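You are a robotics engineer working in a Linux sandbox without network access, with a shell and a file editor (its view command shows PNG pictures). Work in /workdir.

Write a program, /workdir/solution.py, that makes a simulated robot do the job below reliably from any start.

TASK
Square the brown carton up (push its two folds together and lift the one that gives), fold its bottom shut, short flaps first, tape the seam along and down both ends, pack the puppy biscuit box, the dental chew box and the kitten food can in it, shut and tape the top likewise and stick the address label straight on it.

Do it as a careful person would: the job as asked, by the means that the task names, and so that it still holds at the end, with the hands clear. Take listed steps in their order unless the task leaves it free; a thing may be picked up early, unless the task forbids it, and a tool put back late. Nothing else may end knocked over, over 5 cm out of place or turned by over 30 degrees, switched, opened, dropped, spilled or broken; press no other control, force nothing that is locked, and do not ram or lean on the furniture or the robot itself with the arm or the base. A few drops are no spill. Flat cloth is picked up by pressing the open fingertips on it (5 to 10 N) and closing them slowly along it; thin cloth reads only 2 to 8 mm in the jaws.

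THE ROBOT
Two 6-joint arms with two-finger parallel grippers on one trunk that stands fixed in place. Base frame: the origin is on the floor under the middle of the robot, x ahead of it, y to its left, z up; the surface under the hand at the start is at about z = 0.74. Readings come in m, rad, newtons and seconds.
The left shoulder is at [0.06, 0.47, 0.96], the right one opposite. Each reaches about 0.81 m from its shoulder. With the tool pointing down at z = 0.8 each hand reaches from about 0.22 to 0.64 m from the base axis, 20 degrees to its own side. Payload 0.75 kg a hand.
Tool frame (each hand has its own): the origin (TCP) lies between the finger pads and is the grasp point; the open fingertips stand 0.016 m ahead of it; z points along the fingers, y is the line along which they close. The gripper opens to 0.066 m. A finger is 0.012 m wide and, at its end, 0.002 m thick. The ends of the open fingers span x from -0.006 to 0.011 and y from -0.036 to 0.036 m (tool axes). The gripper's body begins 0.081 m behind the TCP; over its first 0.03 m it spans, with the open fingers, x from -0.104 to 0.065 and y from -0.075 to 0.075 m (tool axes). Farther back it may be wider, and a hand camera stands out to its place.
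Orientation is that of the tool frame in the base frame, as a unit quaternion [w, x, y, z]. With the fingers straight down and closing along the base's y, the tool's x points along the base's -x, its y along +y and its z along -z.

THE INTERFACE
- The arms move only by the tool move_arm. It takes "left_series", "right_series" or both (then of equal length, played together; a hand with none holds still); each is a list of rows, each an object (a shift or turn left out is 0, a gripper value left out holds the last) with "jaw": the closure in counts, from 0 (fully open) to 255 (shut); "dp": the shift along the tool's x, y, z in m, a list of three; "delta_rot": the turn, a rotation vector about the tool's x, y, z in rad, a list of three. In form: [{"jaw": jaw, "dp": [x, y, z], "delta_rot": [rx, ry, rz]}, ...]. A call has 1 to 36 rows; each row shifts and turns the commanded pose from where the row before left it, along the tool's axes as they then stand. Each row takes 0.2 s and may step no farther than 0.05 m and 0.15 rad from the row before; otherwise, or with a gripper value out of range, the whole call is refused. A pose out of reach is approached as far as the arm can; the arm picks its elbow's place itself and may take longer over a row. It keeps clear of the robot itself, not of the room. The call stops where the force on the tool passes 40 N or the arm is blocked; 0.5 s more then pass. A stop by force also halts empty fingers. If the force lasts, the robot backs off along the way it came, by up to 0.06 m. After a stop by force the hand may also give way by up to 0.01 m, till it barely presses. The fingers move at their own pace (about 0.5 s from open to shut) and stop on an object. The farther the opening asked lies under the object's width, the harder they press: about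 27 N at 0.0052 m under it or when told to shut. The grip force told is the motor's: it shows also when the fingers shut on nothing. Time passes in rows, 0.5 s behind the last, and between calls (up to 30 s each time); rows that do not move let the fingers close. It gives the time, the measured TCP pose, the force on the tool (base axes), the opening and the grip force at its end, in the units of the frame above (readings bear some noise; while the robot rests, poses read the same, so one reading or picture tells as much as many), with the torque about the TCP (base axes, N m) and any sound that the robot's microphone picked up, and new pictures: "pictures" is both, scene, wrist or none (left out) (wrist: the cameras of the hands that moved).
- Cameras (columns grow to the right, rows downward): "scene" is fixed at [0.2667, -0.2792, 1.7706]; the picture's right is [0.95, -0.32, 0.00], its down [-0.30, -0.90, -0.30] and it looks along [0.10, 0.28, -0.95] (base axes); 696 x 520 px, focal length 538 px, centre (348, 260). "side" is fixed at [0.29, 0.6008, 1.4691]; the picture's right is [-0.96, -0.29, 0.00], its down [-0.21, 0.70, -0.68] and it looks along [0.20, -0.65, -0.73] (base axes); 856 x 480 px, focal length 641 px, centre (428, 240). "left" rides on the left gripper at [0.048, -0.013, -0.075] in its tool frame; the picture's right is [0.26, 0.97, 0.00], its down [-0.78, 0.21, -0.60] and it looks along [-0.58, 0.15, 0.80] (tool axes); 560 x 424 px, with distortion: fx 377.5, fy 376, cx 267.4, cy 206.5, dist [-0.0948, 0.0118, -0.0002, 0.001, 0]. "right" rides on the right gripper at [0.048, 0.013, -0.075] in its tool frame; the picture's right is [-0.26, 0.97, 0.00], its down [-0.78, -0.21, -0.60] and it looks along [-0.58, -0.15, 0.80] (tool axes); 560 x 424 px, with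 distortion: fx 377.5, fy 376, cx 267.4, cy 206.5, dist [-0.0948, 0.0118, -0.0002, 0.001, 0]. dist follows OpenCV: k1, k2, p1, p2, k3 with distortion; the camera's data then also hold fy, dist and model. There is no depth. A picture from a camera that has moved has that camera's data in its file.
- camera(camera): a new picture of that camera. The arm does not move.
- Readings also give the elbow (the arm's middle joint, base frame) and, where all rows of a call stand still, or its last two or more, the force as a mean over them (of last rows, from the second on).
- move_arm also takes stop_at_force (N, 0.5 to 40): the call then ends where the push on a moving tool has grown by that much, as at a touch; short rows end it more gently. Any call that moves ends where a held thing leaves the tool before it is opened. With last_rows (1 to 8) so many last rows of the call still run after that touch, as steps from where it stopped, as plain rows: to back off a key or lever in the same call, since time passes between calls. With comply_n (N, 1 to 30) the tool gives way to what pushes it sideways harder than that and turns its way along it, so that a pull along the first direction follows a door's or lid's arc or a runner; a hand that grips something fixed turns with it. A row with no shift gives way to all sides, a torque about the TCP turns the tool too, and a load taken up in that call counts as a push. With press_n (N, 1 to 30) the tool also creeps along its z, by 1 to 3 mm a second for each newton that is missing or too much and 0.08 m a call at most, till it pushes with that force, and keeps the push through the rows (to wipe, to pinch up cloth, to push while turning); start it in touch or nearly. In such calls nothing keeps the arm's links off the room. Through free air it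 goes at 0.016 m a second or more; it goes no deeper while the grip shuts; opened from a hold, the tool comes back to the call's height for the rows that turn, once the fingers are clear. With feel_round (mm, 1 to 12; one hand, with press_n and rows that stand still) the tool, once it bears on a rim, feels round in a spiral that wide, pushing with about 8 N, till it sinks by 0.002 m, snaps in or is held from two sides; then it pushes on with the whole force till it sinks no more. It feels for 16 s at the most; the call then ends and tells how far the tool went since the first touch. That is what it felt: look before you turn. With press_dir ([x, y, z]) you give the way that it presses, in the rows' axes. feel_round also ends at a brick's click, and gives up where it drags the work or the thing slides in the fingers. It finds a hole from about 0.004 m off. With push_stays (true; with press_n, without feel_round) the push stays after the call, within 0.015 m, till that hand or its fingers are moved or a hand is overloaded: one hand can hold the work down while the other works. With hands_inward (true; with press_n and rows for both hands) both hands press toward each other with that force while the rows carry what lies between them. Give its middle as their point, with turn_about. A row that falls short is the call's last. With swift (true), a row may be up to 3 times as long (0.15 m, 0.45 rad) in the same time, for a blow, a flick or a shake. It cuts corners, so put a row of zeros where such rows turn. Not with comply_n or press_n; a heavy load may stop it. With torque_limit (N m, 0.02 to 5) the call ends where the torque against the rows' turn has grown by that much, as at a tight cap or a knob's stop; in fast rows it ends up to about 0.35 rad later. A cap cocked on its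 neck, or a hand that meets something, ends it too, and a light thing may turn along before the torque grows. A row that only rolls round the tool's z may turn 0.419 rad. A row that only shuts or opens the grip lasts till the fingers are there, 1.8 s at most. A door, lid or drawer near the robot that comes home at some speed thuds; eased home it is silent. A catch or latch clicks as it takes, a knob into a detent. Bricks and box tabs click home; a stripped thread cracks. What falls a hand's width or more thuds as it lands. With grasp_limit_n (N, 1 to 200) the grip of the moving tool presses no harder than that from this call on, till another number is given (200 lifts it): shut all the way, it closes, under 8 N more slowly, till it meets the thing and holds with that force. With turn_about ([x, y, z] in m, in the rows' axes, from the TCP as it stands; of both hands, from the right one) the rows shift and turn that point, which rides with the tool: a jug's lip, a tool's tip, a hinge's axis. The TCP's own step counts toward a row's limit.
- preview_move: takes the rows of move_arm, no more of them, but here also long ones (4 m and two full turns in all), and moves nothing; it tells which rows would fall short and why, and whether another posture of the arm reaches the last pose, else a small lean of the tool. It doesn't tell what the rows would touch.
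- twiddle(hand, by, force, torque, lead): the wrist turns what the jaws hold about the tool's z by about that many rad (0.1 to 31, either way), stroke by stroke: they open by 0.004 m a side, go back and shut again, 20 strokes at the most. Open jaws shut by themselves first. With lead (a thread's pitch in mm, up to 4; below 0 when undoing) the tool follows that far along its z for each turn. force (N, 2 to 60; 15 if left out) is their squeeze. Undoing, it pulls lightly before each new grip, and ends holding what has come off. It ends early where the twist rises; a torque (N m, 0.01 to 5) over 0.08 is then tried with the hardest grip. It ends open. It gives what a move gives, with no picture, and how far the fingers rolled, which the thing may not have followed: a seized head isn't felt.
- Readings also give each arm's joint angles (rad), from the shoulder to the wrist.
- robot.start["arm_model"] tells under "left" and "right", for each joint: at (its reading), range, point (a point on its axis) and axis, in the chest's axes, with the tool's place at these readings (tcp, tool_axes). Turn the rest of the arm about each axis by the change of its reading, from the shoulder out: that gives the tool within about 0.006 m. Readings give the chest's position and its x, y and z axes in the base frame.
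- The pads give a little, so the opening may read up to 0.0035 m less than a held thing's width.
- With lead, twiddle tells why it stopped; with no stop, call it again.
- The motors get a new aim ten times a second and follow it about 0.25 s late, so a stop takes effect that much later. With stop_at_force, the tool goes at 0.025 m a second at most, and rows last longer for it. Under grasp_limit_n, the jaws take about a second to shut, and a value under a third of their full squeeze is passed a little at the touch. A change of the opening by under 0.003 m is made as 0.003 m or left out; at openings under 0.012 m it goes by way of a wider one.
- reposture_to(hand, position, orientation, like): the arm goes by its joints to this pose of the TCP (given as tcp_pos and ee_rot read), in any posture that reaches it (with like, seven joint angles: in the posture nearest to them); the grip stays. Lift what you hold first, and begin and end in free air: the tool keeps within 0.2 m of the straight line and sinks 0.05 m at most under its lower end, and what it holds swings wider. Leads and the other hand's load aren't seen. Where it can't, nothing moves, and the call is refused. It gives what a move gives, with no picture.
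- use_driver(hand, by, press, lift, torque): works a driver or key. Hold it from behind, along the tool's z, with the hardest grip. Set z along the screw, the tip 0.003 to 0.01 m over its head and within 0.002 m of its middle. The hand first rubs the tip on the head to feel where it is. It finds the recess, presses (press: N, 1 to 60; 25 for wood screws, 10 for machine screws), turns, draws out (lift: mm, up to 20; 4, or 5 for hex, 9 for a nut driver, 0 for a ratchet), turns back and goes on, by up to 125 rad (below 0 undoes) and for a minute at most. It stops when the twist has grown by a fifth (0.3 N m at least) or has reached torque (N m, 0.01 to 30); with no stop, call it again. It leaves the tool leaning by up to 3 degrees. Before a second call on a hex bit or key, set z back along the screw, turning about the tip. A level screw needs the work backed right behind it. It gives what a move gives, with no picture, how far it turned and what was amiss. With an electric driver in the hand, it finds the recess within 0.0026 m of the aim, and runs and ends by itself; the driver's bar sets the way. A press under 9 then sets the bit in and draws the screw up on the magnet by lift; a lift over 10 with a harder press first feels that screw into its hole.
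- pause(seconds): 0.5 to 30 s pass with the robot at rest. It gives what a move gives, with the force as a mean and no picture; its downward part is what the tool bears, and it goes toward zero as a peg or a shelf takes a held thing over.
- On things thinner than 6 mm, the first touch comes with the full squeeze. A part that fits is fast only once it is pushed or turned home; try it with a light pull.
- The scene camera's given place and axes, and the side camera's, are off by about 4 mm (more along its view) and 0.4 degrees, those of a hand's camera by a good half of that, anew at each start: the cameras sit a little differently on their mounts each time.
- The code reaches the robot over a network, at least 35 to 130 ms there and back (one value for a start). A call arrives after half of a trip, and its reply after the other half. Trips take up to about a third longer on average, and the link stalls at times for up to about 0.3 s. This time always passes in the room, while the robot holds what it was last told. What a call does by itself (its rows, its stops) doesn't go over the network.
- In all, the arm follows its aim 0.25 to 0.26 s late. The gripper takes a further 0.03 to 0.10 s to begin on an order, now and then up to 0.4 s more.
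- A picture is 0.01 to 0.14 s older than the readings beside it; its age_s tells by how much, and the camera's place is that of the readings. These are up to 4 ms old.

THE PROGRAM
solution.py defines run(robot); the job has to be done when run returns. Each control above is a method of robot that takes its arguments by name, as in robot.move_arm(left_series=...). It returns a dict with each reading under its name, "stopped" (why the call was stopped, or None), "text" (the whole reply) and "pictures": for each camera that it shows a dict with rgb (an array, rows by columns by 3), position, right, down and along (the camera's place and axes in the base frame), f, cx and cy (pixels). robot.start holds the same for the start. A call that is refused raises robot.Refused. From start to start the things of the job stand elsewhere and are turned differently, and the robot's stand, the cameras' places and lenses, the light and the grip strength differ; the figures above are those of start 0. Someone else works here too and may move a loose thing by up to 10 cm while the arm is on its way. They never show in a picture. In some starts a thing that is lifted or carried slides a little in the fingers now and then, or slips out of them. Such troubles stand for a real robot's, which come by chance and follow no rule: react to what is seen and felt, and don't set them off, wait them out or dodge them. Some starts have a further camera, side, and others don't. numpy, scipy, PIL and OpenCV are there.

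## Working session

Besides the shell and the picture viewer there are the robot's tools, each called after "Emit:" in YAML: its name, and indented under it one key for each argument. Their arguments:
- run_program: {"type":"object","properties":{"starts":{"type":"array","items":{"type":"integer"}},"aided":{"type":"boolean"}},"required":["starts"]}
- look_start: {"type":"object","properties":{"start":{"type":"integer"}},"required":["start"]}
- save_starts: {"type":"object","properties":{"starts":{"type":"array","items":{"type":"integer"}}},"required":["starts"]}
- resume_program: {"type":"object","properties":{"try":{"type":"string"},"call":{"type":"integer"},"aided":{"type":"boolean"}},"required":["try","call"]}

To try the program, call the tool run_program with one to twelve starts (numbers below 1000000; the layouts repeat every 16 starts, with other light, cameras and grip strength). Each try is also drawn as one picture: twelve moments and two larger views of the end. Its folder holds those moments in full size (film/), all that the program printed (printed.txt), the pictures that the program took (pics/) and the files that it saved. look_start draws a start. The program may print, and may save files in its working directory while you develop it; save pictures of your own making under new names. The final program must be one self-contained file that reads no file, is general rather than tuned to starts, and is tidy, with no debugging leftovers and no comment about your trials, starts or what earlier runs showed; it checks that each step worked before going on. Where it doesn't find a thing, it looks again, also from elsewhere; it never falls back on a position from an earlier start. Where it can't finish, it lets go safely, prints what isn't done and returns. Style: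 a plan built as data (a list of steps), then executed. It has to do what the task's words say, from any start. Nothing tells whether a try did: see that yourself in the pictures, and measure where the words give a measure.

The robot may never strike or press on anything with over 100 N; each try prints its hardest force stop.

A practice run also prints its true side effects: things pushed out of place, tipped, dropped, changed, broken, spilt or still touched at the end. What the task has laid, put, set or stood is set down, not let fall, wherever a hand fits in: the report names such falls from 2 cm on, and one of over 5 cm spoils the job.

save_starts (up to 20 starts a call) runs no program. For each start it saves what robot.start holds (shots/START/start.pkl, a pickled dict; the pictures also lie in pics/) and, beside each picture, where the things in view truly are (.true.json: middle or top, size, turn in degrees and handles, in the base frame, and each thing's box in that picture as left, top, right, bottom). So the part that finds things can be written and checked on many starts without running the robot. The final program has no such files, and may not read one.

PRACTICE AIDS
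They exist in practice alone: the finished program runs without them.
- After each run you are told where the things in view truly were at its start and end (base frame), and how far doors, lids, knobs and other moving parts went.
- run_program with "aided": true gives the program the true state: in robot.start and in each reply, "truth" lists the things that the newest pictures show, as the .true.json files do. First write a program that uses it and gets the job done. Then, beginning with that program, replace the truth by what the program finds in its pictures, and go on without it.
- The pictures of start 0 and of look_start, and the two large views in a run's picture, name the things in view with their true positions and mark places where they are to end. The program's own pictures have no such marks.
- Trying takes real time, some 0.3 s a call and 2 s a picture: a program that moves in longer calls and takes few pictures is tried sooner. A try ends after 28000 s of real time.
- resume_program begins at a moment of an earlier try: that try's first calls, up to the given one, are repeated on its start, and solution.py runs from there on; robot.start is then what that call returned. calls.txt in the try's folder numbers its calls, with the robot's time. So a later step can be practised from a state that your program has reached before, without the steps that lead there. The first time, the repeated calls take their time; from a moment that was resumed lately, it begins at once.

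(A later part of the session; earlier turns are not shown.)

```bash
cd /workdir; cat src/f_scripts.py
```

```text
# ---------------------------------------------------------------- the scripts

LEFT, RIGHT, NO_PUSH = ("left",), ("right",), np.zeros(3)
GUN_HANGS, HANDLE_WIDTH = (49, 0.05, 0.016), 0.022
LABEL_BITE, LABEL_LANE = 0.011, 0.045


def holds(hand, width, name):
    """A check that the jaws have something of that width between them."""
    def check(robot):
        if not width - 0.007 < robot.arm[hand].width < width + 0.004:
            raise Failure(f"the {hand} hand has no proper hold of the {name}")
    return check


def arrived(hands, within, what):
    """A check that hands got to their goals."""
    def check(robot):
        if any(np.linalg.norm(robot.arm[hand].miss) > within for hand in hands):
            raise Failure(f"something is in the way of {what}")
    return check


@options(along=(0, 0.02, -0.02, 0.035, -0.035), left_tilt=(0, 15, 30), right_tilt=(0, 15, -15), left_roll=(1, -1),
         right_roll=(1, -1), slide=(0, 0.03, 0.05, 0.07, 0.09, 0.12, 0.14))
def squaring(carton, bite, along, left_tilt, right_tilt, left_roll, right_roll, slide):
    """Push the lying carton's folds together and lift the right one, while the left fingertips bar the other.

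    A flat carton is taken by its fold's edge, at the height bite, and left half open. An open one is taken between
    the fingers and bent far past square, as it springs back; if it is nearly square, it needs no bar.
    """
    F, now = carton.frame, 180 - math.degrees(carton.state[3])
    ahead, fork, flat, barred = F[:3, 0], 0.04, now < 6, now < 80
    now = 2 if flat else now

    def slid(angle):
        return -barred * np.interp(angle, (max(now, 30), max(now + 8, 72)), (0, slide))

    def left(angle, out=0.0, up=0.0):
        z = rx(-rad(left_tilt)) @ slant(-Z, -X, np.interp(angle, (45, 90), (25, 44)))
        return F @ tip([LONG / 2 + 0.001 + slid(angle) + out, along, (0.003 if slid(angle) else 0.001) + up],
                       aim(z, x=left_roll * np.cross(Z, z)))

    def right(angle, out=0.0, up=0.0):
        lean = np.interp(angle, (20, 60), (22, 45)) if flat else 22
        point = vec(slid(angle) - LONG / 2 - out, along, 2 * BOARD + up) + WIDE * slant(-X, Z, angle)
        if flat:
            point[2] -= 0.014 - bite
        else:
            point += fork * math.sin(rad(lean)) * vec(math.tan(rad(min(90 - angle, lean))), 0, -1) - BOARD * X
        R = rx(-rad(right_tilt)) @ aim(slant(-Z, X, lean), y=right_roll * X)
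        return F @ tip(point + right_roll * fork / 2 * R[:, 1], R)

    def both(angle, out=0.0, up=0.0, **more):
        return dict(dict(left=left(angle, out, up)) if barred else {}, right=right(angle, out, up), **more)

    def squeezing(angle, **more):
        across = np.interp(angle, (2, 8, 20, 40, 70), (12, 16, 10, 5, 3)) * ahead
        down = np.interp(angle, (30, 45, 80, 92), (0, 1.5, 2, 5))
        return both(angle, push=dict(left=-barred * (across + (0 if slid(angle) else 2) * Z), right=across - down * Z),
                    speed=0.005 if angle < 35 else 0.008, **more)

    def lifted(robot):
        if not -0.008 < (robot.right.miss - robot.left.miss) @ ahead < 0.02:
            raise Failure("the carton's fold did not come up")

    loose = dict.fromkeys(HANDS, NO_PUSH)
    script = [both(now, 0.012, 0.08, travel=True, jaws=dict(left=OPEN, right=OPEN)),
              both(now, 0.009, 0.06, jaws=dict(left=SHUT, right=fork), dwell=2),
              both(now, 0.009, 0.02, speed=0.012, feel=HANDS)]
    if barred:
        touching = dict(left=left(now, 0.009), push=dict(left=-3 * Z), speed=0.005)
        if flat:
            touching.update(right=right(now, 0.011, 0.001 - bite), push=dict.fromkeys(HANDS, -3 * Z))
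        script += [dict(touching, feel=HANDS), dict(dwell=1, feel=HANDS),
                   both(now, 0.009, push=dict(left=-Z, right=NO_PUSH), speed=0.004)]
    script += [both(now, 0.001, speed=0.004), squeezing(now, dwell=1)]
    if flat:
        letting_down = [both(2, push=dict(left=-5 * ahead, right=5 * ahead), speed=0.008),
                        both(2, 0.012, 0.002, push=loose, speed=0.005)]
        return script + [
            *map(squeezing, (8, 14, 20)), squeezing(30, check=lifted, otherwise=letting_down),
            *map(squeezing, (40, 50, 60, 72)), squeezing(85, dwell=8),
            dict(right=[shifted(right(angle), (slid(85) - slid(angle)) * ahead) for angle in (72, 60, 48, 36)],
                 push=loose, speed=0.005),
            dict(left=0.01 * ahead + 0.06 * Z, right=0.05 * Z - 0.03 * ahead, speed=0.012)]
    return script + [
        *[squeezing(angle) for angle in (14, 20, 30, 40, 50, 60, 72, 82, 92) if angle > now],
        dict(right=right(97), push=dict(left=NO_PUSH, right=1.5 * ahead - 7 * Z), speed=0.008),
        dict(left=[left(92) @ pose(-0.04 * Z), left(92, up=0.1) @ pose(-0.14 * Z)]) if barred else {},
        dict(right=[right(angle) for angle in (105, 115, 124, 135)], push=dict(right=ahead - 6 * Z), speed=0.008,
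             dwell=12),
        dict(right=[right(angle) for angle in (122, 110, 98, 88)], push=dict(right=NO_PUSH), speed=0.006),
        dict(right=right(84, 0.01, 0.06), speed=0.015)]


def tumbling(carton, start, half, angle, end, squeeze, roll, tilts, left_roll):
    """Squeeze the carton between the hands and turn it about the line between them.

    The open right hand drives, the shut left one is a pivot. start is the frame midway between them, with y to the
    left; end is the frame of the carton's middle when it is set down, with y to the left.
    """
    middle = apply(inv(start), carton.body(carton.state)[:3, 3])
    end = end @ pose(-ry(angle) @ middle - 0.002 * Z)
    own, high = apply(inv(start), skin(carton.parts, 0.05)), TABLE + 0.187

    def hands(done, z=None, out=0.0):
        M = between(start, end, done)
        M[2, 3] = M[2, 3] if z is None else z
        turned = rad(roll) + angle * done
        tilt = rad(np.interp(done, (0, 1), tilts[1:])) * math.cos(turned) ** 2
        return dict(left=M @ tip((half + out) * Y, aim(slant(-Y, -Z, tilts[0]), x=-Z) @ rz(rad(left_roll))),
                    right=M @ tip(-(half + out) * Y, rx(-tilt) @ ry(turned) @ aim(Y, x=-Z)))

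    def carrying(done, z=None):
        M = between(start, end, done)
        across = squeeze * M[:3, 1]
        sweep = apply(shifted(M, 0 if z is None else (z - M[2, 3]) * Z) @ pose(R=ry(angle * done)), own)
        return dict(hands(done, z), push=dict(left=-across, right=across), sweep=sweep, speed=0.012, turn=0.12)

    return [dict(hands(0, start[2, 3] + 0.08, 0.04), travel=True, jaws=dict(left=SHUT, right=0.06)),
            dict(hands(0, out=0.015), feel=HANDS),
            dict(hands(0), speed=0.005),
            dict(push=carrying(0)["push"], dwell=1, feel=HANDS),
            *[carrying(done, high) for done in np.linspace(0, 1, round(abs(angle) / 0.26) + 1)],
            dict(carrying(1), speed=0.01, dwell=1),
            dict(hands(1, out=0.02), push=dict(left=NO_PUSH, right=NO_PUSH), speed=0.008, may_stop=True),
            dict(hands(1, end[2, 3] + 0.1, 0.04))]


@options(x=(0.40, 0.42, 0.38, 0.44, 0.36), y=(-0.16, -0.14, -0.18, -0.12, -0.2, -0.1, -0.23), yaw=(0, -10, 10),
         roll=(90, -90, 60, -60), above=(0.015, 0.025, 0.035, 0.045), left_tilt=(10, 20, 30), right_tilt=(0, 8, 15),
         left_roll=(0, 40, -40))
def standing_up(carton, x, y, yaw, roll, above, left_tilt, right_tilt, left_roll):
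    """Stand the lying tube on its top flaps. The right fingers, one over the other, keep it from folding."""
    start = pose(carton.body(carton.state)[:3, 3] + above * Z, rz(carton.state[2] - math.pi / 2))
    end = shifted(spot(x, y, rad(yaw)), (FLAP + LONG_HINGE) * Z)
    return tumbling(carton, start, LONG / 2 + BOARD, math.pi / 2, end, 7, roll, (left_tilt, 0, right_tilt), left_roll)


@options(x=(0.40, 0.42, 0.38, 0.44, 0.36), y=(-0.25, -0.22, -0.19, -0.16, -0.13), yaw=(0, -10, 10, -20, 20),
         way=((1, 14), (-1, -14), (1, -166), (-1, 166)), left_tilt=(10, 20, 30), first_tilt=(8, 15, 22),
         last_tilt=(15, 22, 8), left_roll=(0, 40, -40))
def turning_over(carton, x, y, yaw, way, left_tilt, first_tilt, last_tilt, left_roll):
    """Turn the carton end over end on to its taped bottom."""
    start = shifted(carton.frame, (carton.middle - 0.032) * Z)
    end = shifted(spot(x, y, rad(yaw)), (LONG_HINGE + BOARD / 2) * Z)
    return tumbling(carton, start, WIDE / 2 + BOARD, way[0] * math.pi, end, 10, way[1],
                    (left_tilt, first_tilt, last_tilt), left_roll)


@options(flap=(3, 1), roll=(1, -1), along=(0, -0.04, 0.04), lean=(0, -20, 20), bow=(0, -0.03, -0.06, 0.03))
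def shifting(carton, goal, flap, roll, along, lean, bow):
    """Pinch an upright long flap and slide the carton to a goal frame."""
    K, side = carton.frame, 2 - flap
    point = vec(along, side * (WIDE + BOARD) / 2, carton.middle + LONG_HINGE)
    grip = pose(point + (FLAP - 0.022) * slant(Z, -side * Y, deg(carton.state[4 + flap])),
                aim(slant(-Z, X, lean), y=roll * Y))
    own = apply(inv(K), skin(carton.parts, 0.05))
    frames = [shifted(between(K, goal, done), bow * math.sin(math.pi * done) * Y) for done in np.linspace(0, 1, 7)[1:]]
    return [dict(right=shifted(K @ grip, 0.06 * Z), travel=True, jaws=dict(right=0.045)),
            dict(right=K @ grip, speed=0.012, check=arrived(RIGHT, 0.012, "pinching the flap")),
            dict(jaws=dict(right=SHUT), dwell=3),
            *[dict(right=T @ grip, sweep=apply(T, own), speed=0.012, turn=0.07) for T in frames],
            dict(dwell=1),
            dict(jaws=dict(right=0.045), dwell=3, may_stop=True),
            dict(right=shifted(goal @ grip, 0.06 * Z))]


@options(left_short_roll=(1, -1), right_short_roll=(1, -1), short_lean=(0, 8, -8))
def folding_short_flaps(carton, left_short_roll, right_short_roll, short_lean):
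    """Bend both short flaps in at once, far enough for them to stay nearly flat."""
    K, rolls = carton.frame, dict(left=left_short_roll, right=right_short_roll)
    peak = 130 if carton.stance == "on flaps" else 125

    def both(angle, force=0.0, out=0.0):
        leg = dict(push={}, speed=0.007)
        for hand, flap in (("left", 2), ("right", 0)):
            inward, at = SIDE[hand] * X, max(angle, deg(carton.state[4 + flap]))
            hinge, face = (carton.middle + SHORT_HINGE) * Z - inward * (LONG + BOARD) / 2, slant(-inward, Z, at)
            lean = np.interp(at, (0, 90, 130), (50, 36, 28)) + short_lean
            leg[hand] = K @ tip(hinge + 0.066 * slant(Z, inward, at) + (BOARD + out) * face,
                                aim(slant(-Z, inward, lean), x=rolls[hand] * inward))
            leg["push"][hand] = -force * K[:3, :3] @ face
        return leg

    return [dict(both(-20, out=0.04), travel=True, jaws=dict(left=SHUT, right=SHUT)),
            dict(both(-20, out=0.012), speed=0.012, feel=HANDS),
            *[both(angle, np.interp(angle, (0, 8, 30), (0, 2.5, 6))) for angle in (0, 8, 16, 30, 45, 60, 75, 90, 105, 118)],
            dict(both(peak, 6), dwell=6),
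            both(110, 2.5), both(90), both(70),
            dict(both(60, out=0.04), speed=0.02)]


@options(left_swivel=(0, -15, 15, -30, 30), right_swivel=(0, 15, -15, 30, -30), press_lean=(30, 15, 0),
         press_swivel=(0, 30, -30))
def folding_long_flaps(carton, left_swivel, right_swivel, press_lean, press_swivel):
    """Fold the long flaps down by their edges, so that the carton does not slide. The short flaps, which would jam
    the first one, are pressed flat meanwhile. The right hand stays on its flap."""
    K, swivels = carton.frame, dict(left=left_swivel, right=right_swivel)

    def edges(hands, angle, pitch, force, back, up=0.0):
        """The fingers' flank lies on the flap's edge, back from their tips; below 0 the tips lie on the flap."""
        leg = dict(push={}, speed=0.006)
        for hand in hands:
            inward, flap = -SIDE[hand] * Y, 2 - SIDE[hand]
            at = max(angle, deg(carton.state[4 + flap]))
            edge = vec(-SIDE[hand] * 0.022, 0, carton.middle + LONG_HINGE - 0.001 + up + 0.002 * math.sin(rad(at)))
            edge += FLAP * slant(Z, inward, at) - inward * ((WIDE + BOARD) / 2 - min(back, 0))
            R = rz(rad(swivels[hand])) @ aim(slant(inward, -Z, pitch), x=-Z)
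            leg[hand] = K @ pose(edge - R @ vec(0.003 + 0.32 * max(back, 0), 0, TIP - max(back, 0)), R)
            leg["push"][hand] = force * K[:3, :3] @ slant(-Z, inward, max(18 - pitch, 0))
        return leg

    def press(end, z, force=0.0):
        R = rz(rad(press_swivel)) @ aim(slant(-Z, Y, press_lean), x=Y)
        return dict(right=K @ tip([end * 0.055, -0.025, carton.middle + SHORT_HINGE + z], R), push=dict(right=-force * Z))

    over = 0.018 + FLAP * math.cos(min(carton.state[4], carton.state[6], math.pi / 2))
    return [dict(edges(LEFT, -20, 4, 0, 0.025, 0.04), right=press(-1, 0.12)["right"], travel=True,
                 jaws=dict(left=SHUT, right=SHUT)),
            dict(edges(LEFT, -20, 4, 0, 0.025, 0.012), speed=0.012, feel=LEFT),
            edges(LEFT, -20, 4, 6, 0.025), edges(LEFT, 12, 4, 12, 0.025), edges(LEFT, 24, 4, 14, 0.025),
            press(-1, over), press(1, over), dict(press(1, -0.009, 4), speed=0.005, dwell=1),
            dict(press(1, over), speed=0.01), press(-1, over), dict(press(-1, -0.009, 4), speed=0.005, dwell=1),
            edges(LEFT, 35, 4, 10, 0.025), edges(LEFT, 45, 4, 8, 0.025),
            press(-1, 0.12),
            edges(LEFT, 55, 20, 7, 0.012),
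            dict(edges(RIGHT, -20, 4, 0, 0.025, 0.04), travel=True),
            dict(edges(RIGHT, -20, 4, 0, 0.025, 0.012), speed=0.012, feel=RIGHT),
            *[edges(RIGHT, *row) for row in ((-20, 4, 6, 0.025), (12, 4, 12, 0.025), (24, 4, 11, 0.025),
                                             (35, 4, 10, 0.025), (45, 4, 8, 0.02), (55, 20, 7, 0.012))],
            edges(HANDS, 65, 30, 6, 0.005), edges(HANDS, 78, 38, 6, -0.007),
            dict(edges(HANDS, 90, 45, 7, -0.018), dwell=6, check=arrived(HANDS, 0.014, "the long flaps")),
            dict(left=K[:3, :3] @ vec(0, 0.06, 0.09), push=dict(left=NO_PUSH, right=-12 * Z), speed=0.012)]


@options(hold_roll=(1, -1), hold_pitch=(45, 55, 38), hold_swivel=(0, -15, 15))
def holding_shut(carton, hold_roll, hold_pitch, hold_swivel):
    """Take both long flaps over from the right hand with the open left one, at the near end of the seam."""
    def left(z, force=0.0):
        R = rz(rad(hold_swivel)) @ aim(slant(X, -Z, hold_pitch), x=hold_roll * Z)
        return dict(left=carton.frame @ tip([-0.09, 0.003 + min(z / 4, 0.012), carton.top + 0.002 + z], R),
                    push=dict(left=-force * Z), speed=0.005)

    return [dict(left(0.1), travel=True, jaws=dict(left=OPEN)),
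            dict(left(0.055), speed=0.012, feel=LEFT),
            left(0.033, 2), left(0.018, 5), left(0, 7),
            dict(left(0, 20), dwell=1, feel=LEFT, check=arrived(LEFT, 0.015, "holding the flaps shut")),
            dict(right=carton.frame[:3, :3] @ vec(0, -0.02, 0.05), push=dict(right=NO_PUSH), speed=0.01)]


def gun_grip(lean=40, along=0.056, height=0.02, swivel=0):
    """The tool's pose in the gun's frame."""
    return pose([along, 0, height], rz(rad(swivel)) @ aim(slant(-Z, X, lean), x=X))


@options(swivel=(0, 5, -5, 10, -10, 15, -15))
def taking_the_gun(gun, swivel):
    T = gun.frame @ gun_grip(swivel=swivel)
    held = holds("right", HANDLE_WIDTH, gun.name)
    return [dict(right=shifted(T, 0.09 * Z), travel=True, jaws=dict(right=OPEN)),
            dict(right=shifted(T, 0.04 * Z), jaws=dict(right=0.046), speed=0.015, feel=RIGHT),
            dict(right=T, speed=0.01, check=arrived(RIGHT, 0.012, "the gun's handle")),
            dict(jaws=dict(right=SHUT), dwell=5, check=held),
            dict(right=shifted(T, 0.01 * Z), load=dict(right=Load(gun, gun_grip(), 0.45)), speed=0.005),
            dict(right=shifted(T, 0.04 * Z), load=dict(right=Load(gun, gun_grip())), speed=0.005, dwell=3),
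            dict(right=shifted(T, 0.1 * Z), load=dict(right=Load(gun, gun_grip(*GUN_HANGS))), speed=0.012, check=held)]


@options(swivel=(0, 5, -5, 10, -10, 15, -15))
def laying_the_gun_down(gun, swivel):
    T = gun.frame @ gun_grip(swivel=swivel)
    return [dict(right=shifted(T, 0.1 * Z), travel=True),
            dict(right=shifted(T, 0.05 * Z), speed=0.012),
            dict(right=shifted(T, 0.012 * Z), load=dict(right=Load(gun, gun_grip(), 0.45)), speed=0.005),
            dict(right=T, load=dict(right=Load()), speed=0.005, dwell=1),
            dict(jaws=dict(right=0.046), dwell=3, may_stop=True),
            dict(right=shifted(T, 0.08 * Z))]


@options(last_lead=(72, 62, 55, 48), aside_swivel=(-55, -35, -75), aside_roll=(-1, 1), rise=(0.03, 0.06, 0.09))
def taping(carton, gun, grip, last_lead, aside_swivel, aside_roll, rise):
    """Roll the gun up the far wall, along the seam and down the near wall, and draw it off till the tape parts.
    The left hand, which holds the flaps, moves aside half way."""
    K, end, top = carton.frame, LONG / 2 + BOARD, carton.top - 0.001

    def roller(x, z, lead, normal=90, force=0.0, out=0.0, **more):
        """The roller touches the point x, z from the direction normal; the handle is ahead of it by the lead angle."""
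        face, R = slant(X, Z, normal), ry(-rad(lead)) @ np.column_stack([-Z, X, -Y])
        centre = vec(x, 0, z) + (ROLLER_RADIUS + out) * face
        return dict(dict(right=K @ pose(centre - R @ ROLLER, R) @ grip, push=dict(right=-force * K[:3, :3] @ face),
                         speed=0.005, turn=0.05), **more)

    def aside(up, out=0.0):
        return K @ tip([-0.03 - out, 0.066 + out, top + 0.002 + up], aim(rz(rad(aside_swivel)) @ X - Z, x=aside_roll * Z))

    def sticks(robot):
        if "rip" not in robot.heard:
            raise Failure("the tape did not stick to the carton")

    low = top - TAPE_TAIL
    return [roller(end, top + 0.02, 0, 0, out=0.04, travel=True, load=dict(right=Load(gun, grip, touch=ROLLER))),
            roller(end, low, -6, 0, out=0.012, speed=0.01, feel=RIGHT),
            roller(end, low, -6, 0, 5, feel=RIGHT),
            *[roller(end, z, -6, 0, 5, feel=RIGHT) for z in np.linspace(low, top - 0.012, 4)[1:]],
            roller(end, top - 0.004, -6, 0, 5, check=sticks),
            *[roller(end, top, normal / 4 - 6, normal, 4) for normal in (25, 50, 70)],
            *[roller(x, top, lead, 90, 8, feel=RIGHT) for x, lead in
              ((0.115, 16), (0.1, 21), (0.075, 22), (0.045, 22), (0.015, 22), (-0.015, 22))],
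            dict(left=K[:3, :3] @ vec(-0.015, 0, 0.035), push=dict(left=NO_PUSH), speed=0.008),
            dict(left=aside(0.07, 0.04), travel=True, jaws=dict(left=SHUT)),
            dict(left=aside(0.025)),
            dict(left=aside(0), push=dict(left=-8 * Z), speed=0.008),
            dict(push=dict(left=-20 * Z), feel=LEFT),
            *[roller(x, top, min(lead, last_lead), 90, 8, feel=RIGHT) for x, lead in
              ((-0.045, 22), (-0.07, 26), (-0.09, 32), (-0.105, 40), (-0.118, 48))],
            *[roller(-end, top, np.interp(normal, (90, 170), (48, last_lead)), normal, 5) for normal in (110, 135, 160)],
            *[roller(-end, z, last_lead, 180, 5, feel=RIGHT) for z in np.linspace(top - 0.004, low - 0.005, 5)],
            roller(-end, low - 0.005, last_lead, 180, out=0.01),
            roller(-end, low + rise / 2, 30, 180, out=0.05, turn=0.08),
            roller(-end, low + rise, 20, 180, out=0.105, dwell=2),
            dict(left=0.06 * Z, right=0.06 * Z, push=dict(left=NO_PUSH), speed=0.012)]


def good_grip(good, turn, pitch, along=0.0):
    """The tool's pose in the frame of a box or can that it holds across its width."""
    return pose([along, 0, good.size[2] - 0.007], rz(rad(turn)) @ aim(slant(-Z, X, pitch), y=Y))


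def carrying_over(good, hand, grip, goal, over):
    """Take a box or can, carry it to a height over a goal frame and set it down there."""
    start, end, width = good.frame @ grip, goal @ grip, good.size[1]
    held = holds(hand, width, good.name)
    return [{hand: shifted(start, 0.075 * Z), "travel": True, "jaws": {hand: OPEN}},
            {hand: shifted(start, 0.035 * Z), "speed": 0.015, "feel": (hand,)},
            {hand: start, "speed": 0.01, "check": arrived((hand,), 0.012, f"the {good.name}")},
            {"jaws": {hand: SHUT}, "dwell": 6, "check": held},
            {hand: 0.08 * Z, "load": {hand: Load(good, grip)}, "speed": 0.015, "check": held},
            {hand: shifted(end, over * Z), "travel": True, "feel": (hand,), "check": held},
            {hand: shifted(end, over / 2 * Z), "speed": 0.015, "check": arrived((hand,), 0.014, f"the {good.name}")},
            {hand: end, "speed": 0.012, "dwell": 1, "check": arrived((hand,), 0.014, f"the {good.name}")},
            {"jaws": {hand: min(OPEN, width + 0.012)}, "load": {hand: Load()}, "dwell": 3, "may_stop": True},
            {hand: (over + 0.02) * Z, "speed": 0.018}]


TURNS = (0, 180, 90, -90, 45, -45, 135, -135)


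@options(turn=TURNS, pitch=(0, 15, -15, 28, -28), x=(0.34, 0.36, 0.32, 0.38, 0.3, 0.41),
         y=(-0.04, -0.06, -0.02, -0.08, 0.0), yaw=tuple(range(0, 360, 30)))
def passing_over(good, turn, pitch, x, y, yaw):
    """Set a box or can down with the left hand where the right one can take it."""
    goal = spot(x, y, rad(yaw))
    room = [drum(0, 0, 0.085, (0.11, 0.13))] + good.own
    return [*carrying_over(good, "left", good_grip(good, turn, pitch), shifted(goal, -0.001 * Z), 0.06),
            dict(sweep=apply(goal, skin(room, 0.04)))]


@options(turn=TURNS, end=(0, 180), roll=(18, 22, 14, 26), pitch=(0, 10, -10, 20, -20), along=(0, 0.015, -0.015),
         aside=(0, 0.005, -0.005))
def packing(good, carton, turn, end, roll, pitch, along, aside):
    """Set a box or can down in its slot. The hand leans over to the middle, as it only just fits between the flaps."""
    x, y = good.slot
    lean = rx(math.copysign(rad(roll), y))
    slot = pose([x, y + aside, 2 * BOARD + 0.002 + good.size[1] / 2 * math.sin(rad(roll))], lean @ rz(rad(end - turn)))
    grip = good_grip(good, turn, pitch, along if good.period else 0)
    return carrying_over(good, "right", grip, carton.frame @ slot, 0.21)


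@options(roll=(1, -1), pitch=(30, 25, 36))
def labelling(label, carton, roll, pitch):
    """Peel the label off its feeder by the end that stands over, and lay it beside the seam, far end first."""
    R, back, K = aim(slant(X, -Z, pitch), y=roll * Z), -label.frame[:3, 0], carton.frame
    grip = tip([LABEL_BITE - LABEL_LENGTH / 2, 0, FEEDER_HEIGHT], R)
    hanging = Thing(label.name, [block((-0.045, 0.04), (-0.04, 0.04), (0, FEEDER_HEIGHT))], 0, mass=0)

    def left(x, z):
        return K @ tip([x + LABEL_BITE - LABEL_LENGTH / 2, LABEL_LANE, carton.top + z], R)

    return [dict(left=shifted(label.frame @ grip, 0.05 * back + 0.06 * Z), travel=True, jaws=dict(left=OPEN)),
            dict(left=shifted(label.frame @ grip, 0.03 * back), jaws=dict(left=0.03), speed=0.015, feel=LEFT),
            dict(left=label.frame @ grip, speed=0.008),
            dict(jaws=dict(left=SHUT), dwell=5),
            *[dict(left=away * back + up * Z, speed=0.005) for away, up in ((0.015, 0.03), (0.02, 0.03), (0.06, 0.08))],
            dict(left=left(0.007, 0.12), travel=True, load=dict(left=Load(hanging, grip)), feel=LEFT),
            dict(left=left(0.007, 0.09), load=dict(left=Load()), speed=0.01, feel=LEFT),
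            dict(left=[left(0.007, 0.06), left(0.002, 0.04), left(0, 0.025), left(0, 0.014)], speed=0.005)]


@options(right_roll=(1, -1), right_lean=(15, 5, 25), left_roll=(1, -1), left_lean=(35, 25, 45))
def smoothing(carton, right_roll, right_lean, left_roll, left_lean):
    """Pin the laid label, let it go and stroke it down from the middle to each end while the other hand holds."""
    axes = dict(left=aim(slant(-Z, X, left_lean), y=left_roll * Y), right=aim(slant(-Z, -X, right_lean), y=right_roll * Y))
    K = carton.frame

    def at(hand, x, z, force=0.0, **more):
        return {hand: K @ tip([x, LABEL_LANE, carton.top + z], axes[hand]), "push": {hand: -force * Z}, "speed": 0.008,
                **more}

    def strokes(hand):
        middle, end = SIDE[hand] * 0.004, -SIDE[hand] * 0.05
        return [leg for opening in (0.018, 0.052) for leg in (
            at(hand, middle, 0.015, jaws={hand: opening}, dwell=1), at(hand, middle, 0.001, 4), at(hand, end, 0.001, 4),
            at(hand, end, 0.015))]

    return [at("right", 0.045, 0.07, travel=True, jaws=dict(right=0.03)),
            at("right", 0.045, 0.02, feel=RIGHT), at("right", 0.045, 0.001, 12, feel=RIGHT),
            dict(jaws=dict(left=0.008), dwell=3, may_stop=True),
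            dict(left=K[:3, :3] @ vec(-0.035, 0, 0.01), speed=0.004, may_stop=True),
            dict(left=K[:3, :3] @ vec(-0.04, 0, 0.06)),
            at("left", -0.01, 0.06, travel=True), at("left", 0, 0.02, feel=LEFT), *strokes("left"),
            at("left", -0.045, 0.001, 12, feel=LEFT), at("right", 0.045, 0.015), *strokes("right"),
            dict(left=0.07 * Z, right=0.07 * Z, push=dict(left=NO_PUSH), speed=0.012)]
```

```bash
cd /workdir; cat src/e_job.py src/g_steps.py
```

```text
# ---------------------------------------------------------------- looking, weighing up and moving

UNWORKABLE, LIKING = 1000, 0.03
UNSURVEYED = [block((0.175, 1.2), (-1, 1), (0.7, 0.88)), block((0.64, 1.2), (-1, 1), (0.7, 1.2))]
SURVEY = [  # for the left and the right camera: where it is, where it looks and its roll
    (((0.33, 0.20, 1.12), (0.42, 0.15, 0.76), 0), ((0.35, -0.45, 1.12), (0.47, -0.48, 0.76), 0)),
    (((0.45, 0.30, 1.10), (0.40, 0.05, 0.76), 90), ((0.48, -0.40, 1.10), (0.42, -0.15, 0.76), -90)),
    (((0.28, 0.35, 1.05), (0.58, 0.10, 0.80), 0), ((0.28, -0.13, 1.08), (0.55, 0.05, 0.78), 0)),
    (((0.25, 0.05, 1.10), (0.48, -0.15, 0.76), -45), ((0.30, -0.38, 1.10), (0.70, -0.15, 0.85), 60)),
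    (((0.30, 0.08, 1.15), (0.70, 0.00, 0.85), 45), ((0.25, -0.28, 1.15), (0.45, -0.22, 0.76), -45)),
    (((0.48, 0.14, 1.12), (0.35, 0.08, 0.76), -90), ((0.42, -0.22, 1.12), (0.47, -0.48, 0.76), 90)),
    (((0.42, 0.22, 1.20), (0.48, -0.15, 0.76), 0), ((0.48, -0.22, 1.12), (0.35, -0.22, 0.76), 150)),
    (((0.22, 0.25, 1.15), (0.45, -0.05, 0.78), 0), ((0.24, -0.48, 1.15), (0.48, -0.12, 0.78), 0))]


def options(**values):
    """Lists the values, best first, that may be chosen for the arguments of a function that writes a script.

    A script is a list of legs (see lay_out), which may also have these entries:
    travel: get there by any free way; load: what the hands carry from now on; sweep: points of a thing that is moved;
    feel: hands that correct their offset after the leg; may_stop: go on after a stop; check: called after the leg;
    otherwise: the legs that back out where the check fails.
    """
    def mark(write):
        write.options = values
        return write
    return mark


def motion(leg):
    return {key: leg[key] for key in ("left", "right", "push", "jaws", "speed", "turn", "dwell") if key in leg}


def burden(margins):
    """What margins cost: nothing from 1 up, and under 0 they cannot be worked with."""
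    return sum(UNWORKABLE * (1 - 0.3 * m) if m < 0 else (1 - m) ** 4 for m in margins if m < 1)


class Job:
    """The robot with all that it knows of the table."""

    def __init__(self, link):
        self.robot = Robot(link)
        self.eyes = Eyes(self.robot)
        self.carton, self.gun, self.label = Carton(), gun(), label()
        self.goods = [Good("puppy biscuit box", (0.105, 0.052, 0.038), "orange+white", (0.0, -0.038)),
                      Good("dental chew box", (0.08, 0.045, 0.032), "green+white", (0.036, 0.038)),
                      Good("kitten food can", (0.056, 0.056, 0.038), "purple+white", (-0.043, 0.038))]
        self.things = [self.carton, self.gun, self.label] + self.goods
        self.edge, self.furniture, self.ground, self.views = None, STAND, UNSURVEYED, []
        self.bites = itertools.cycle((0.0085, 0.007, 0.01))

    def parts(self, *but):
        """The parts of the things on the table."""
        but += tuple(arm.load.thing for arm in self.robot.arm.values())
        return [part for thing in self.things if thing not in but for part in thing.parts]

    def travel(self, goals, jaws=None):
        self.robot.travel(self.furniture + self.ground + self.parts(), goals, jaws)

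    def viewpoint(self, hand, eyes, target, roll=None):
        """A tool pose that shows a target from the first of some places that it can, at a roll or with little ado."""
        arm, solid = self.robot.arm[hand], Solid(self.furniture + self.ground + self.parts())
        for eye in eyes:
            poses = self.eyes.poses(hand, np.asarray(eye), np.asarray(target))
            found = [(np.abs(q - arm.q).max() if roll is None else abs(wrap(15 * k - roll, 360)), k, q)
                     for k, (q, slack) in enumerate(solve(hand, T) for T in poses) if slack > 0.15]
            for _, k, q in sorted(found):
                if solid.distances(np.vstack(arm_skin(hand, q, OPEN))).min() > 0.02:
                    return poses[k]
        raise Failure(f"the {hand} hand finds no place to look from")

    def watch(self, target, hands=HANDS, far=0.36, swing=0, steep=52):
        """Turn the hands' cameras on a point, each from its own side or swung round from there."""
        goals = {}
        for hand in hands:
            x, y, _ = SHOULDER[hand] - target
            goals[hand] = self.viewpoint(hand, [
                target + far * more * rz(math.atan2(y, x) - SIDE[hand] * rad(round_)) @ slant(X, Z, steep + up)
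                for more in (1, 1.3, 1.7) for round_ in (swing, swing / 2, 20, 0) for up in (0, 12, -12)], target)
        self.travel(goals, dict.fromkeys(hands, OPEN))

    def find(self, thing, cameras, **search):
        """Take pictures and find a thing in them. Returns whether it was found."""
        self.views = [self.eyes.shoot(camera) for camera in cameras]
        return locate(thing, self.views, self.parts(thing), **search)

    def look(self, thing, hands=HANDS, **how):
        """Find a thing anew; where it does not show, look again from elsewhere."""
        target = skin(thing.parts, 0.05).mean(0)
        for elsewhere in ({}, dict(swing=45, far=0.45), dict(swing=-30, steep=70, far=0.45)):
            self.watch(target, hands, **{**how, **elsewhere})
            if self.find(thing, [*hands, *self.eyes.fixed], reach=(0.2, 0.2) if elsewhere else (0.12, 0.12)):
                return
        raise Failure(f"the {thing.name} is not to be seen")

    def searches(self):
        """For each thing in turn: the state round which it is looked for, how far off and how far turned."""
        yield self.carton, (0.43, -0.1, rad(90), rad(178), 0, 0, 0, 0), (0.17, 0.22), 0.6
        yield self.gun, (0.38, -0.45, 0), (0.17, 0.22), 0.8
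        yield self.label, (0.55, 0.12, 0), (0.14, 0.22), 0.6
        for good in self.goods:
            yield good, (0.42, self.label.state[1] - 0.01, 0), (0.2, 0.2), 4

    def survey(self):
        """Take pictures from all round, calibrate the arms by them and find the table and the things."""
        for hand in HANDS:
            self.robot.anchor(hand)
        views = []
        for pair in SURVEY:
            self.travel({hand: self.viewpoint(hand, [eye], target, roll)
                         for hand, (eye, target, roll) in zip(HANDS, pair)})
            views += [self.eyes.shoot(hand) for hand in HANDS]
        views += [self.eyes.shoot(camera) for camera in self.eyes.fixed]
        self.eyes.calibrate(views)
        self.edge = table_edge(views)
        for thing, near, reach, turn in self.searches():
            if not locate(thing, views, self.parts(thing), vec(*near), reach, turn):
                thing.state = vec(*near)
                self.look(thing)
        self.furnish()

    def furnish(self):
        """Keep off the cards at the back of the table and what stands about to the left."""
        self.furniture = STAND + [block((self.edge + 0.44, 1.2), (-1, 1), (0.7, 1.05))]
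        self.ground = [block((self.edge, 1.2), (-1, 1), (0.6, TABLE)),
                       block((self.edge, 1.2), (self.label.state[1] + 0.09, 1), (0.6, TABLE + 0.085))]

    def strain(self, script, touched, room, enough):
        """How near a script takes the arms to their limits, to things and to each other. Stops counting at enough."""
        solid, arms = Solid(self.furniture + self.parts(*touched)), self.robot.arm
        stations = {hand: [(arm.goal, arm.push, arm.opening)] for hand, arm in arms.items()}
        joints, loads, cost = {h: a.q for h, a in arms.items()}, {h: a.load for h, a in arms.items()}, 0
        for leg in script:
            loads.update(leg.get("load", {}))
            if "sweep" in leg:
                resting = np.append(leg["sweep"][leg["sweep"][:, 2] < TABLE + 0.01, 0], 1)
                cost += 3 * burden([(solid.distances(leg["sweep"]).min() + 0.003) / room,
                                    (np.percentile(resting, 15) - self.edge + 0.01) / 0.03])
            hands = [hand for hand in HANDS if hand in leg]
            stations = {hand: way[-1:] for hand, way in stations.items()}
            coarse = 99 if "travel" in leg else 1
            lay_out(stations, **{**motion(leg), "push": None, "dwell": 0, "speed": 0.05 * coarse, "turn": 0.3 * coarse})
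            for k in range(1, len(stations["left"]) if hands else 0):
                margins = []
                for hand in hands:
                    T, _, opening = stations[hand][k]
                    last, (joints[hand], slack) = joints[hand], solve(hand, T)
                    tips, body = arm_skin(hand, joints[hand], opening)
                    margins += [slack / 0.25, (1.6 * coarse - np.abs(joints[hand] - last).max()) / 0.8,
                                (solid.distances(np.vstack([tips, apply(T, loads[hand].skin)])).min() + 0.008) / room,
                                (min(solid.distances(body).min(), body[:, 2].min() - TABLE) + 0.003) / room]
                right = arm_parts("right", joints["right"], stations["right"][k][2])
                right += placed(stations["right"][k][0], loads["right"].parts)
                left = np.vstack(arm_skin("left", joints["left"], stations["left"][k][2]))
                cost += burden(margins + [(Solid(right).distances(left).min() + 0.005) / 0.025])
                if cost >= enough:
                    return cost
        return cost

    def weigh(self, write, choices, touched, room=0.025):
        """Choose among values for a script's arguments: one at a time and, if that is not enough, several at random.

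        Returns the cost and the values.
        """
        counts, costs, random = [len(some) for some in choices.values()], {}, np.random.default_rng(0)

        def values(picks):
            return {name: choices[name][k] for name, k in zip(choices, picks)}

        def better(best, picks):
            liking, bar = LIKING * sum(picks), costs.get(best, math.inf)
            if picks not in costs and liking < bar:
                costs[picks] = liking + self.strain(write(**values(picks)), touched, room, bar - liking)
            return picks if costs.get(picks, math.inf) < bar - 1e-9 else best

        best, start, leaps = better(None, (0,) * len(counts)), None, 0
        while start != best:
            start = best
            for n, count in enumerate(counts):
                for k in range(count):
                    best = better(best, best[:n] + (k,) + best[n + 1:])
            while start == best and leaps < min(60 * costs[best] - 30, 300):
                leaps += 1
                changed = random.random(len(counts)) < 3 / (len(counts) + 2)
                best = better(best, tuple(np.where(changed, random.integers(counts), best).tolist()))
        return costs[best], values(best)

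    def choose(self, write, *things, touched=None, room=0.025, choices=None, **given):
        """The easiest way to do something with things: a function that writes its script for where they then are."""
        fixed = functools.partial(write, *things, **given)
        cost, values = self.weigh(fixed, {**write.options, **(choices or {})}, touched or things, room)
        if cost >= UNWORKABLE:
            raise Failure(f"the arms have no room for {write.__name__.replace('_', ' ')}")
        return functools.partial(fixed, **values)

    def approach(self, thing, hands, plan):
        """Hover over a thing, with the first leg of a planned script, until a close look shows it where it is expected.

        Returns the function that writes the script.
        """
        for _ in range(4):
            write, expected = plan(), thing.frame
            self.perform(write()[:1])
            if not self.find(thing, hands):
                self.look(thing, hands)
            elif gap(expected, thing.frame)[0] < 0.02 and gap(expected, thing.frame)[1] < 0.15:
                return write
        raise Failure(f"the {thing.name} is never where it was seen")

    def perform(self, script):
        robot, pending = self.robot, []

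        def flush():
            if pending:
                robot.move(*pending)
                pending.clear()

        for leg in script:
            if leg.keys() & {"load", "travel", "may_stop"}:
                flush()
            for hand, load in leg.get("load", {}).items():
                robot.arm[hand].load = load
            if "travel" in leg:
                self.travel({hand: leg[hand] for hand in HANDS if hand in leg}, leg.get("jaws"))
            elif motion(leg) and not ("may_stop" in leg and robot.move(motion(leg), may_stop=True)):
                pending.append(motion(leg))
            if leg.keys() & {"feel", "check"}:
                flush()
            for hand in leg.get("feel", ()):
                robot.arm[hand].feel()
            try:
                leg.get("check", bool)(robot)
            except Failure:
                self.perform(leg.get("otherwise", []))
                raise
        flush()

    def back_off(self):
        """Stop pushing and draw the hands up."""
        for arm in self.robot.arm.values():
            arm.stay()
        self.robot.move(dict(dwell=1), dict(left=0.06 * Z, right=0.06 * Z, speed=0.012), may_stop=True)

    def do(self, write, *things, **how):
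        self.perform(self.choose(write, *things, **how)())


# ---------------------------------------------------------------- the steps

SHORT, LONG_ONES = (4, 6), (5, 7)
UPRIGHT = tuple((k, ()) for k in range(3, 8))
GENTLE_GRIP = 12
ACROSS = dict(x=(0.40, 0.42, 0.38, 0.44, 0.36), y=(-0.15, -0.13, -0.17, -0.11, -0.19, -0.09), yaw=(-90, -80, -100, -70))
ASLANT = dict(x=(0.40, 0.42, 0.38, 0.44, 0.36), y=(-0.14, -0.12, -0.16, -0.1, -0.18, -0.2), yaw=(-25, -32, -18, -40))


def bring(job, places, *writers):
    """Slide the standing carton to one of some places, unless the scripts can be done with ease where it is."""
    carton = job.carton
    choices = {name: values for writer in writers for name, values in getattr(writer, "func", writer).options.items()}

    def write(x, y, yaw, **values):
        there = carton.at(x, y, rad(yaw))
        script = [dict(sweep=skin(there.parts, 0.05))]
        for writer in writers:
            script += writer(there, **{name: values[name] for name in getattr(writer, "func", writer).options})
        return script

    best = None
    for _ in range(3):
        x, y, yaw = *carton.state[:2], deg(carton.state[2])
        here = math.inf
        if min(places["yaw"]) - 10 < yaw < max(places["yaw"]) + 10:
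            here = job.weigh(functools.partial(write, x, y, yaw), choices, (carton,))[0]
        if here < 1.5:
            return
        best, values = job.weigh(write, {**places, **choices}, (carton,)) if best is None else (best, values)
        if here < 1.3 * best + 1.5:
            return
        goal = spot(values["x"], values["y"], rad(values["yaw"]))
        job.do(shifting, carton, goal=goal)
        carton.move_to(goal)
        job.look(carton)


def square_up(job):
    carton, bite = job.carton, next(job.bites)
    write = job.approach(carton, HANDS, lambda: job.choose(squaring, carton, bite=bite))
    flat, barred = carton.state[3] > rad(174), carton.state[3] > rad(100)
    carton.expect(loose=[(3, (75, 90, 105, 120, 135, 150, 165, 178))])
    job.perform(write()[1:])
    carton.state[:2] -= barred * write.keywords["slide"] * carton.frame[:2, 0]
    carton.state[3] = rad(125 if flat else 90)
    job.look(carton)


def is_square(job):
    return abs(deg(job.carton.state[3]) - 90) < 7


def stand_up(job):
    carton = job.carton
    write = job.choose(standing_up, carton)
    job.perform(write())
    carton.stance = "on flaps"
    carton.move_to(spot(write.keywords["x"], write.keywords["y"], rad(write.keywords["yaw"] - 90)))
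    carton.expect(skew=180 - deg(carton.state[3]), loose=UPRIGHT)
    job.look(carton)


def stands(stance):
    return lambda job: job.carton.stance == stance


def fold_short_flaps(job):
    carton = job.carton
    bring(job, ACROSS, folding_short_flaps)
    job.do(folding_short_flaps, carton)
    carton.expect(flaps=(78, 0, 78, 0), skew=90, loose=[(3, ()), (5, ()), (7, ()), *[(k, (0, 30, 55)) for k in SHORT]])
    job.look(carton)


def short_flaps_lie(job):
    return all(job.carton.state[k] > rad(62) for k in SHORT)


def measure_grip(job):
    """How the gun, which slips round as it is lifted, sits in the right hand."""
    tool, held = job.robot.right.pose, Thing("tape gun", job.gun.own, 0)
    held.shape = lambda state: placed(tool @ inv(gun_grip(*state)), job.gun.own)
    held.spread = vec(4, 0.003, 0.003)
    job.views = [job.eyes.shoot(camera) for camera in (*HANDS, *job.eyes.fixed)]
    found = [refine(held, vec(lean, 0.05, 0.016), job.views, [Solid(job.parts())]) for lean in (42, 50, 58)]
    return gun_grip(*max(found, key=lambda result: result[1])[0])


def shut_and_tape(job):
    carton, gun, robot = job.carton, job.gun, job.robot
    hanging = gun_grip(*GUN_HANGS)
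    bring(job, ASLANT, folding_long_flaps, holding_shut, functools.partial(taping, gun=gun, grip=hanging))
    job.do(folding_long_flaps, carton)
    carton.expect(flaps=(90, 53, 90, 90))
    job.do(holding_shut, carton)
    carton.expect(flaps=(90, 90, 90, 90), skew=90)
    job.look(carton, RIGHT)
    job.perform(job.approach(gun, RIGHT, lambda: job.choose(taking_the_gun, gun))()[1:])
    job.perform(job.choose(taping, carton, gun, grip=hanging)()[:1])
    grip, robot.heard = measure_grip(job), ""
    job.do(taping, carton, gun, grip=grip)
    carton.taped = "snap" in robot.heard
    job.do(laying_the_gun_down, gun)
    job.find(gun, RIGHT)
    carton.expect(loose=[(k, (50, 70)) for k in LONG_ONES])
    job.look(carton)


def is_taped(job):
    return job.carton.taped and all(job.carton.state[k] > rad(80) for k in LONG_ONES)


def turn_over(job):
    carton = job.carton
    write = job.choose(turning_over, carton)
    job.perform(write())
    carton.stance, carton.taped = "on bottom", False
    carton.move_to(spot(write.keywords["x"], write.keywords["y"], rad(write.keywords["yaw"])))
    carton.expect(flaps=(0, 0, 0, 0), loose=UPRIGHT[1:])
    job.look(carton)


def pack(job, k):
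    good, carton = job.goods[k], job.carton
    turns = dict(choices=dict(turn=TURNS[:2] if good.period else TURNS))
    job.robot.grip_limit = GENTLE_GRIP
    job.look(good, LEFT, far=0.3)
    if solve("right", good.frame @ good_grip(good, 0, 0) @ pose(-0.06 * Z))[0][2] < 0.7:
        write = job.approach(good, LEFT, lambda: job.choose(passing_over, good, **turns))
        job.perform(write()[1:])
        good.move_to(spot(write.keywords["x"], write.keywords["y"], rad(write.keywords["yaw"])))
        job.watch(good.frame[:3, 3] + 0.15 * Y, LEFT)
    job.perform(job.approach(good, RIGHT, lambda: job.choose(packing, good, carton, touched=(good,), room=0.012,
                                                             **turns))()[1:])
    job.robot.grip_limit = FULL_GRIP
    good.lift = 2 * BOARD
    good.move_to(carton.frame @ pose([*good.slot, 0]))
    job.look(good, RIGHT, far=0.33, steep=80)
    job.look(carton)


def is_packed(job, k):
    x, y, _ = apply(inv(job.carton.frame), job.goods[k].frame[:3, 3])
    return abs(x) < LONG / 2 and abs(y) < WIDE / 2


def count_goods(job):
    """From here on what is in the carton moves with it."""
    job.things = [thing for thing in job.things if thing not in job.goods]


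def stick_label(job):
    carton, label = job.carton, job.label
    job.look(label, LEFT, far=0.25, steep=65)
    job.perform(job.approach(label, LEFT, lambda: job.choose(labelling, label, carton))()[1:])
    job.do(smoothing, carton)
    job.look(carton)


Step = namedtuple("Step", "what act done tries")
SHUTTING = [Step("fold the short flaps of the {}", fold_short_flaps, short_flaps_lie, 3),
            Step("shut and tape the {}", shut_and_tape, is_taped, 2)]
PLAN = [Step("find the things", Job.survey, lambda job: all(thing.parts for thing in job.things), 1),
        Step("square the carton up", square_up, is_square, 8),
        Step("stand the carton up", stand_up, stands("on flaps"), 2),
        *[step._replace(what=step.what.format("bottom")) for step in SHUTTING],
        Step("turn the carton over", turn_over, stands("on bottom"), 2),
        *[Step(f"pack the {name}", functools.partial(pack, k=k), functools.partial(is_packed, k=k), 3)
          for k, name in enumerate(("puppy biscuit box", "dental chew box", "kitten food can"))],
        Step("check the contents", count_goods, lambda job: True, 1),
        *[step._replace(what=step.what.format("top")) for step in SHUTTING],
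        Step("stick the address label on", stick_label, lambda job: True, 2)]


def carry_out(job, step):
    """Do a step until it shows as done. Returns whether it does."""
    for _ in range(step.tries):
        try:
            step.act(job)
            if step.done(job):
                return True
        except Failure as failure:
            print(f"Trouble, trying to {step.what}: {failure}.")
            try:
                job.back_off()
                job.look(job.carton)
            except Failure as failure:
                print(f"Could not recover: {failure}.")
                return False
    return False


def run(robot):
    job = Job(robot)
    for k, step in enumerate(PLAN):
        if not carry_out(job, step):
            print("Not done: " + "; ".join(rest.what for rest in PLAN[k:]) + ".")
            return
    print("The carton is packed, taped and labelled.")
```

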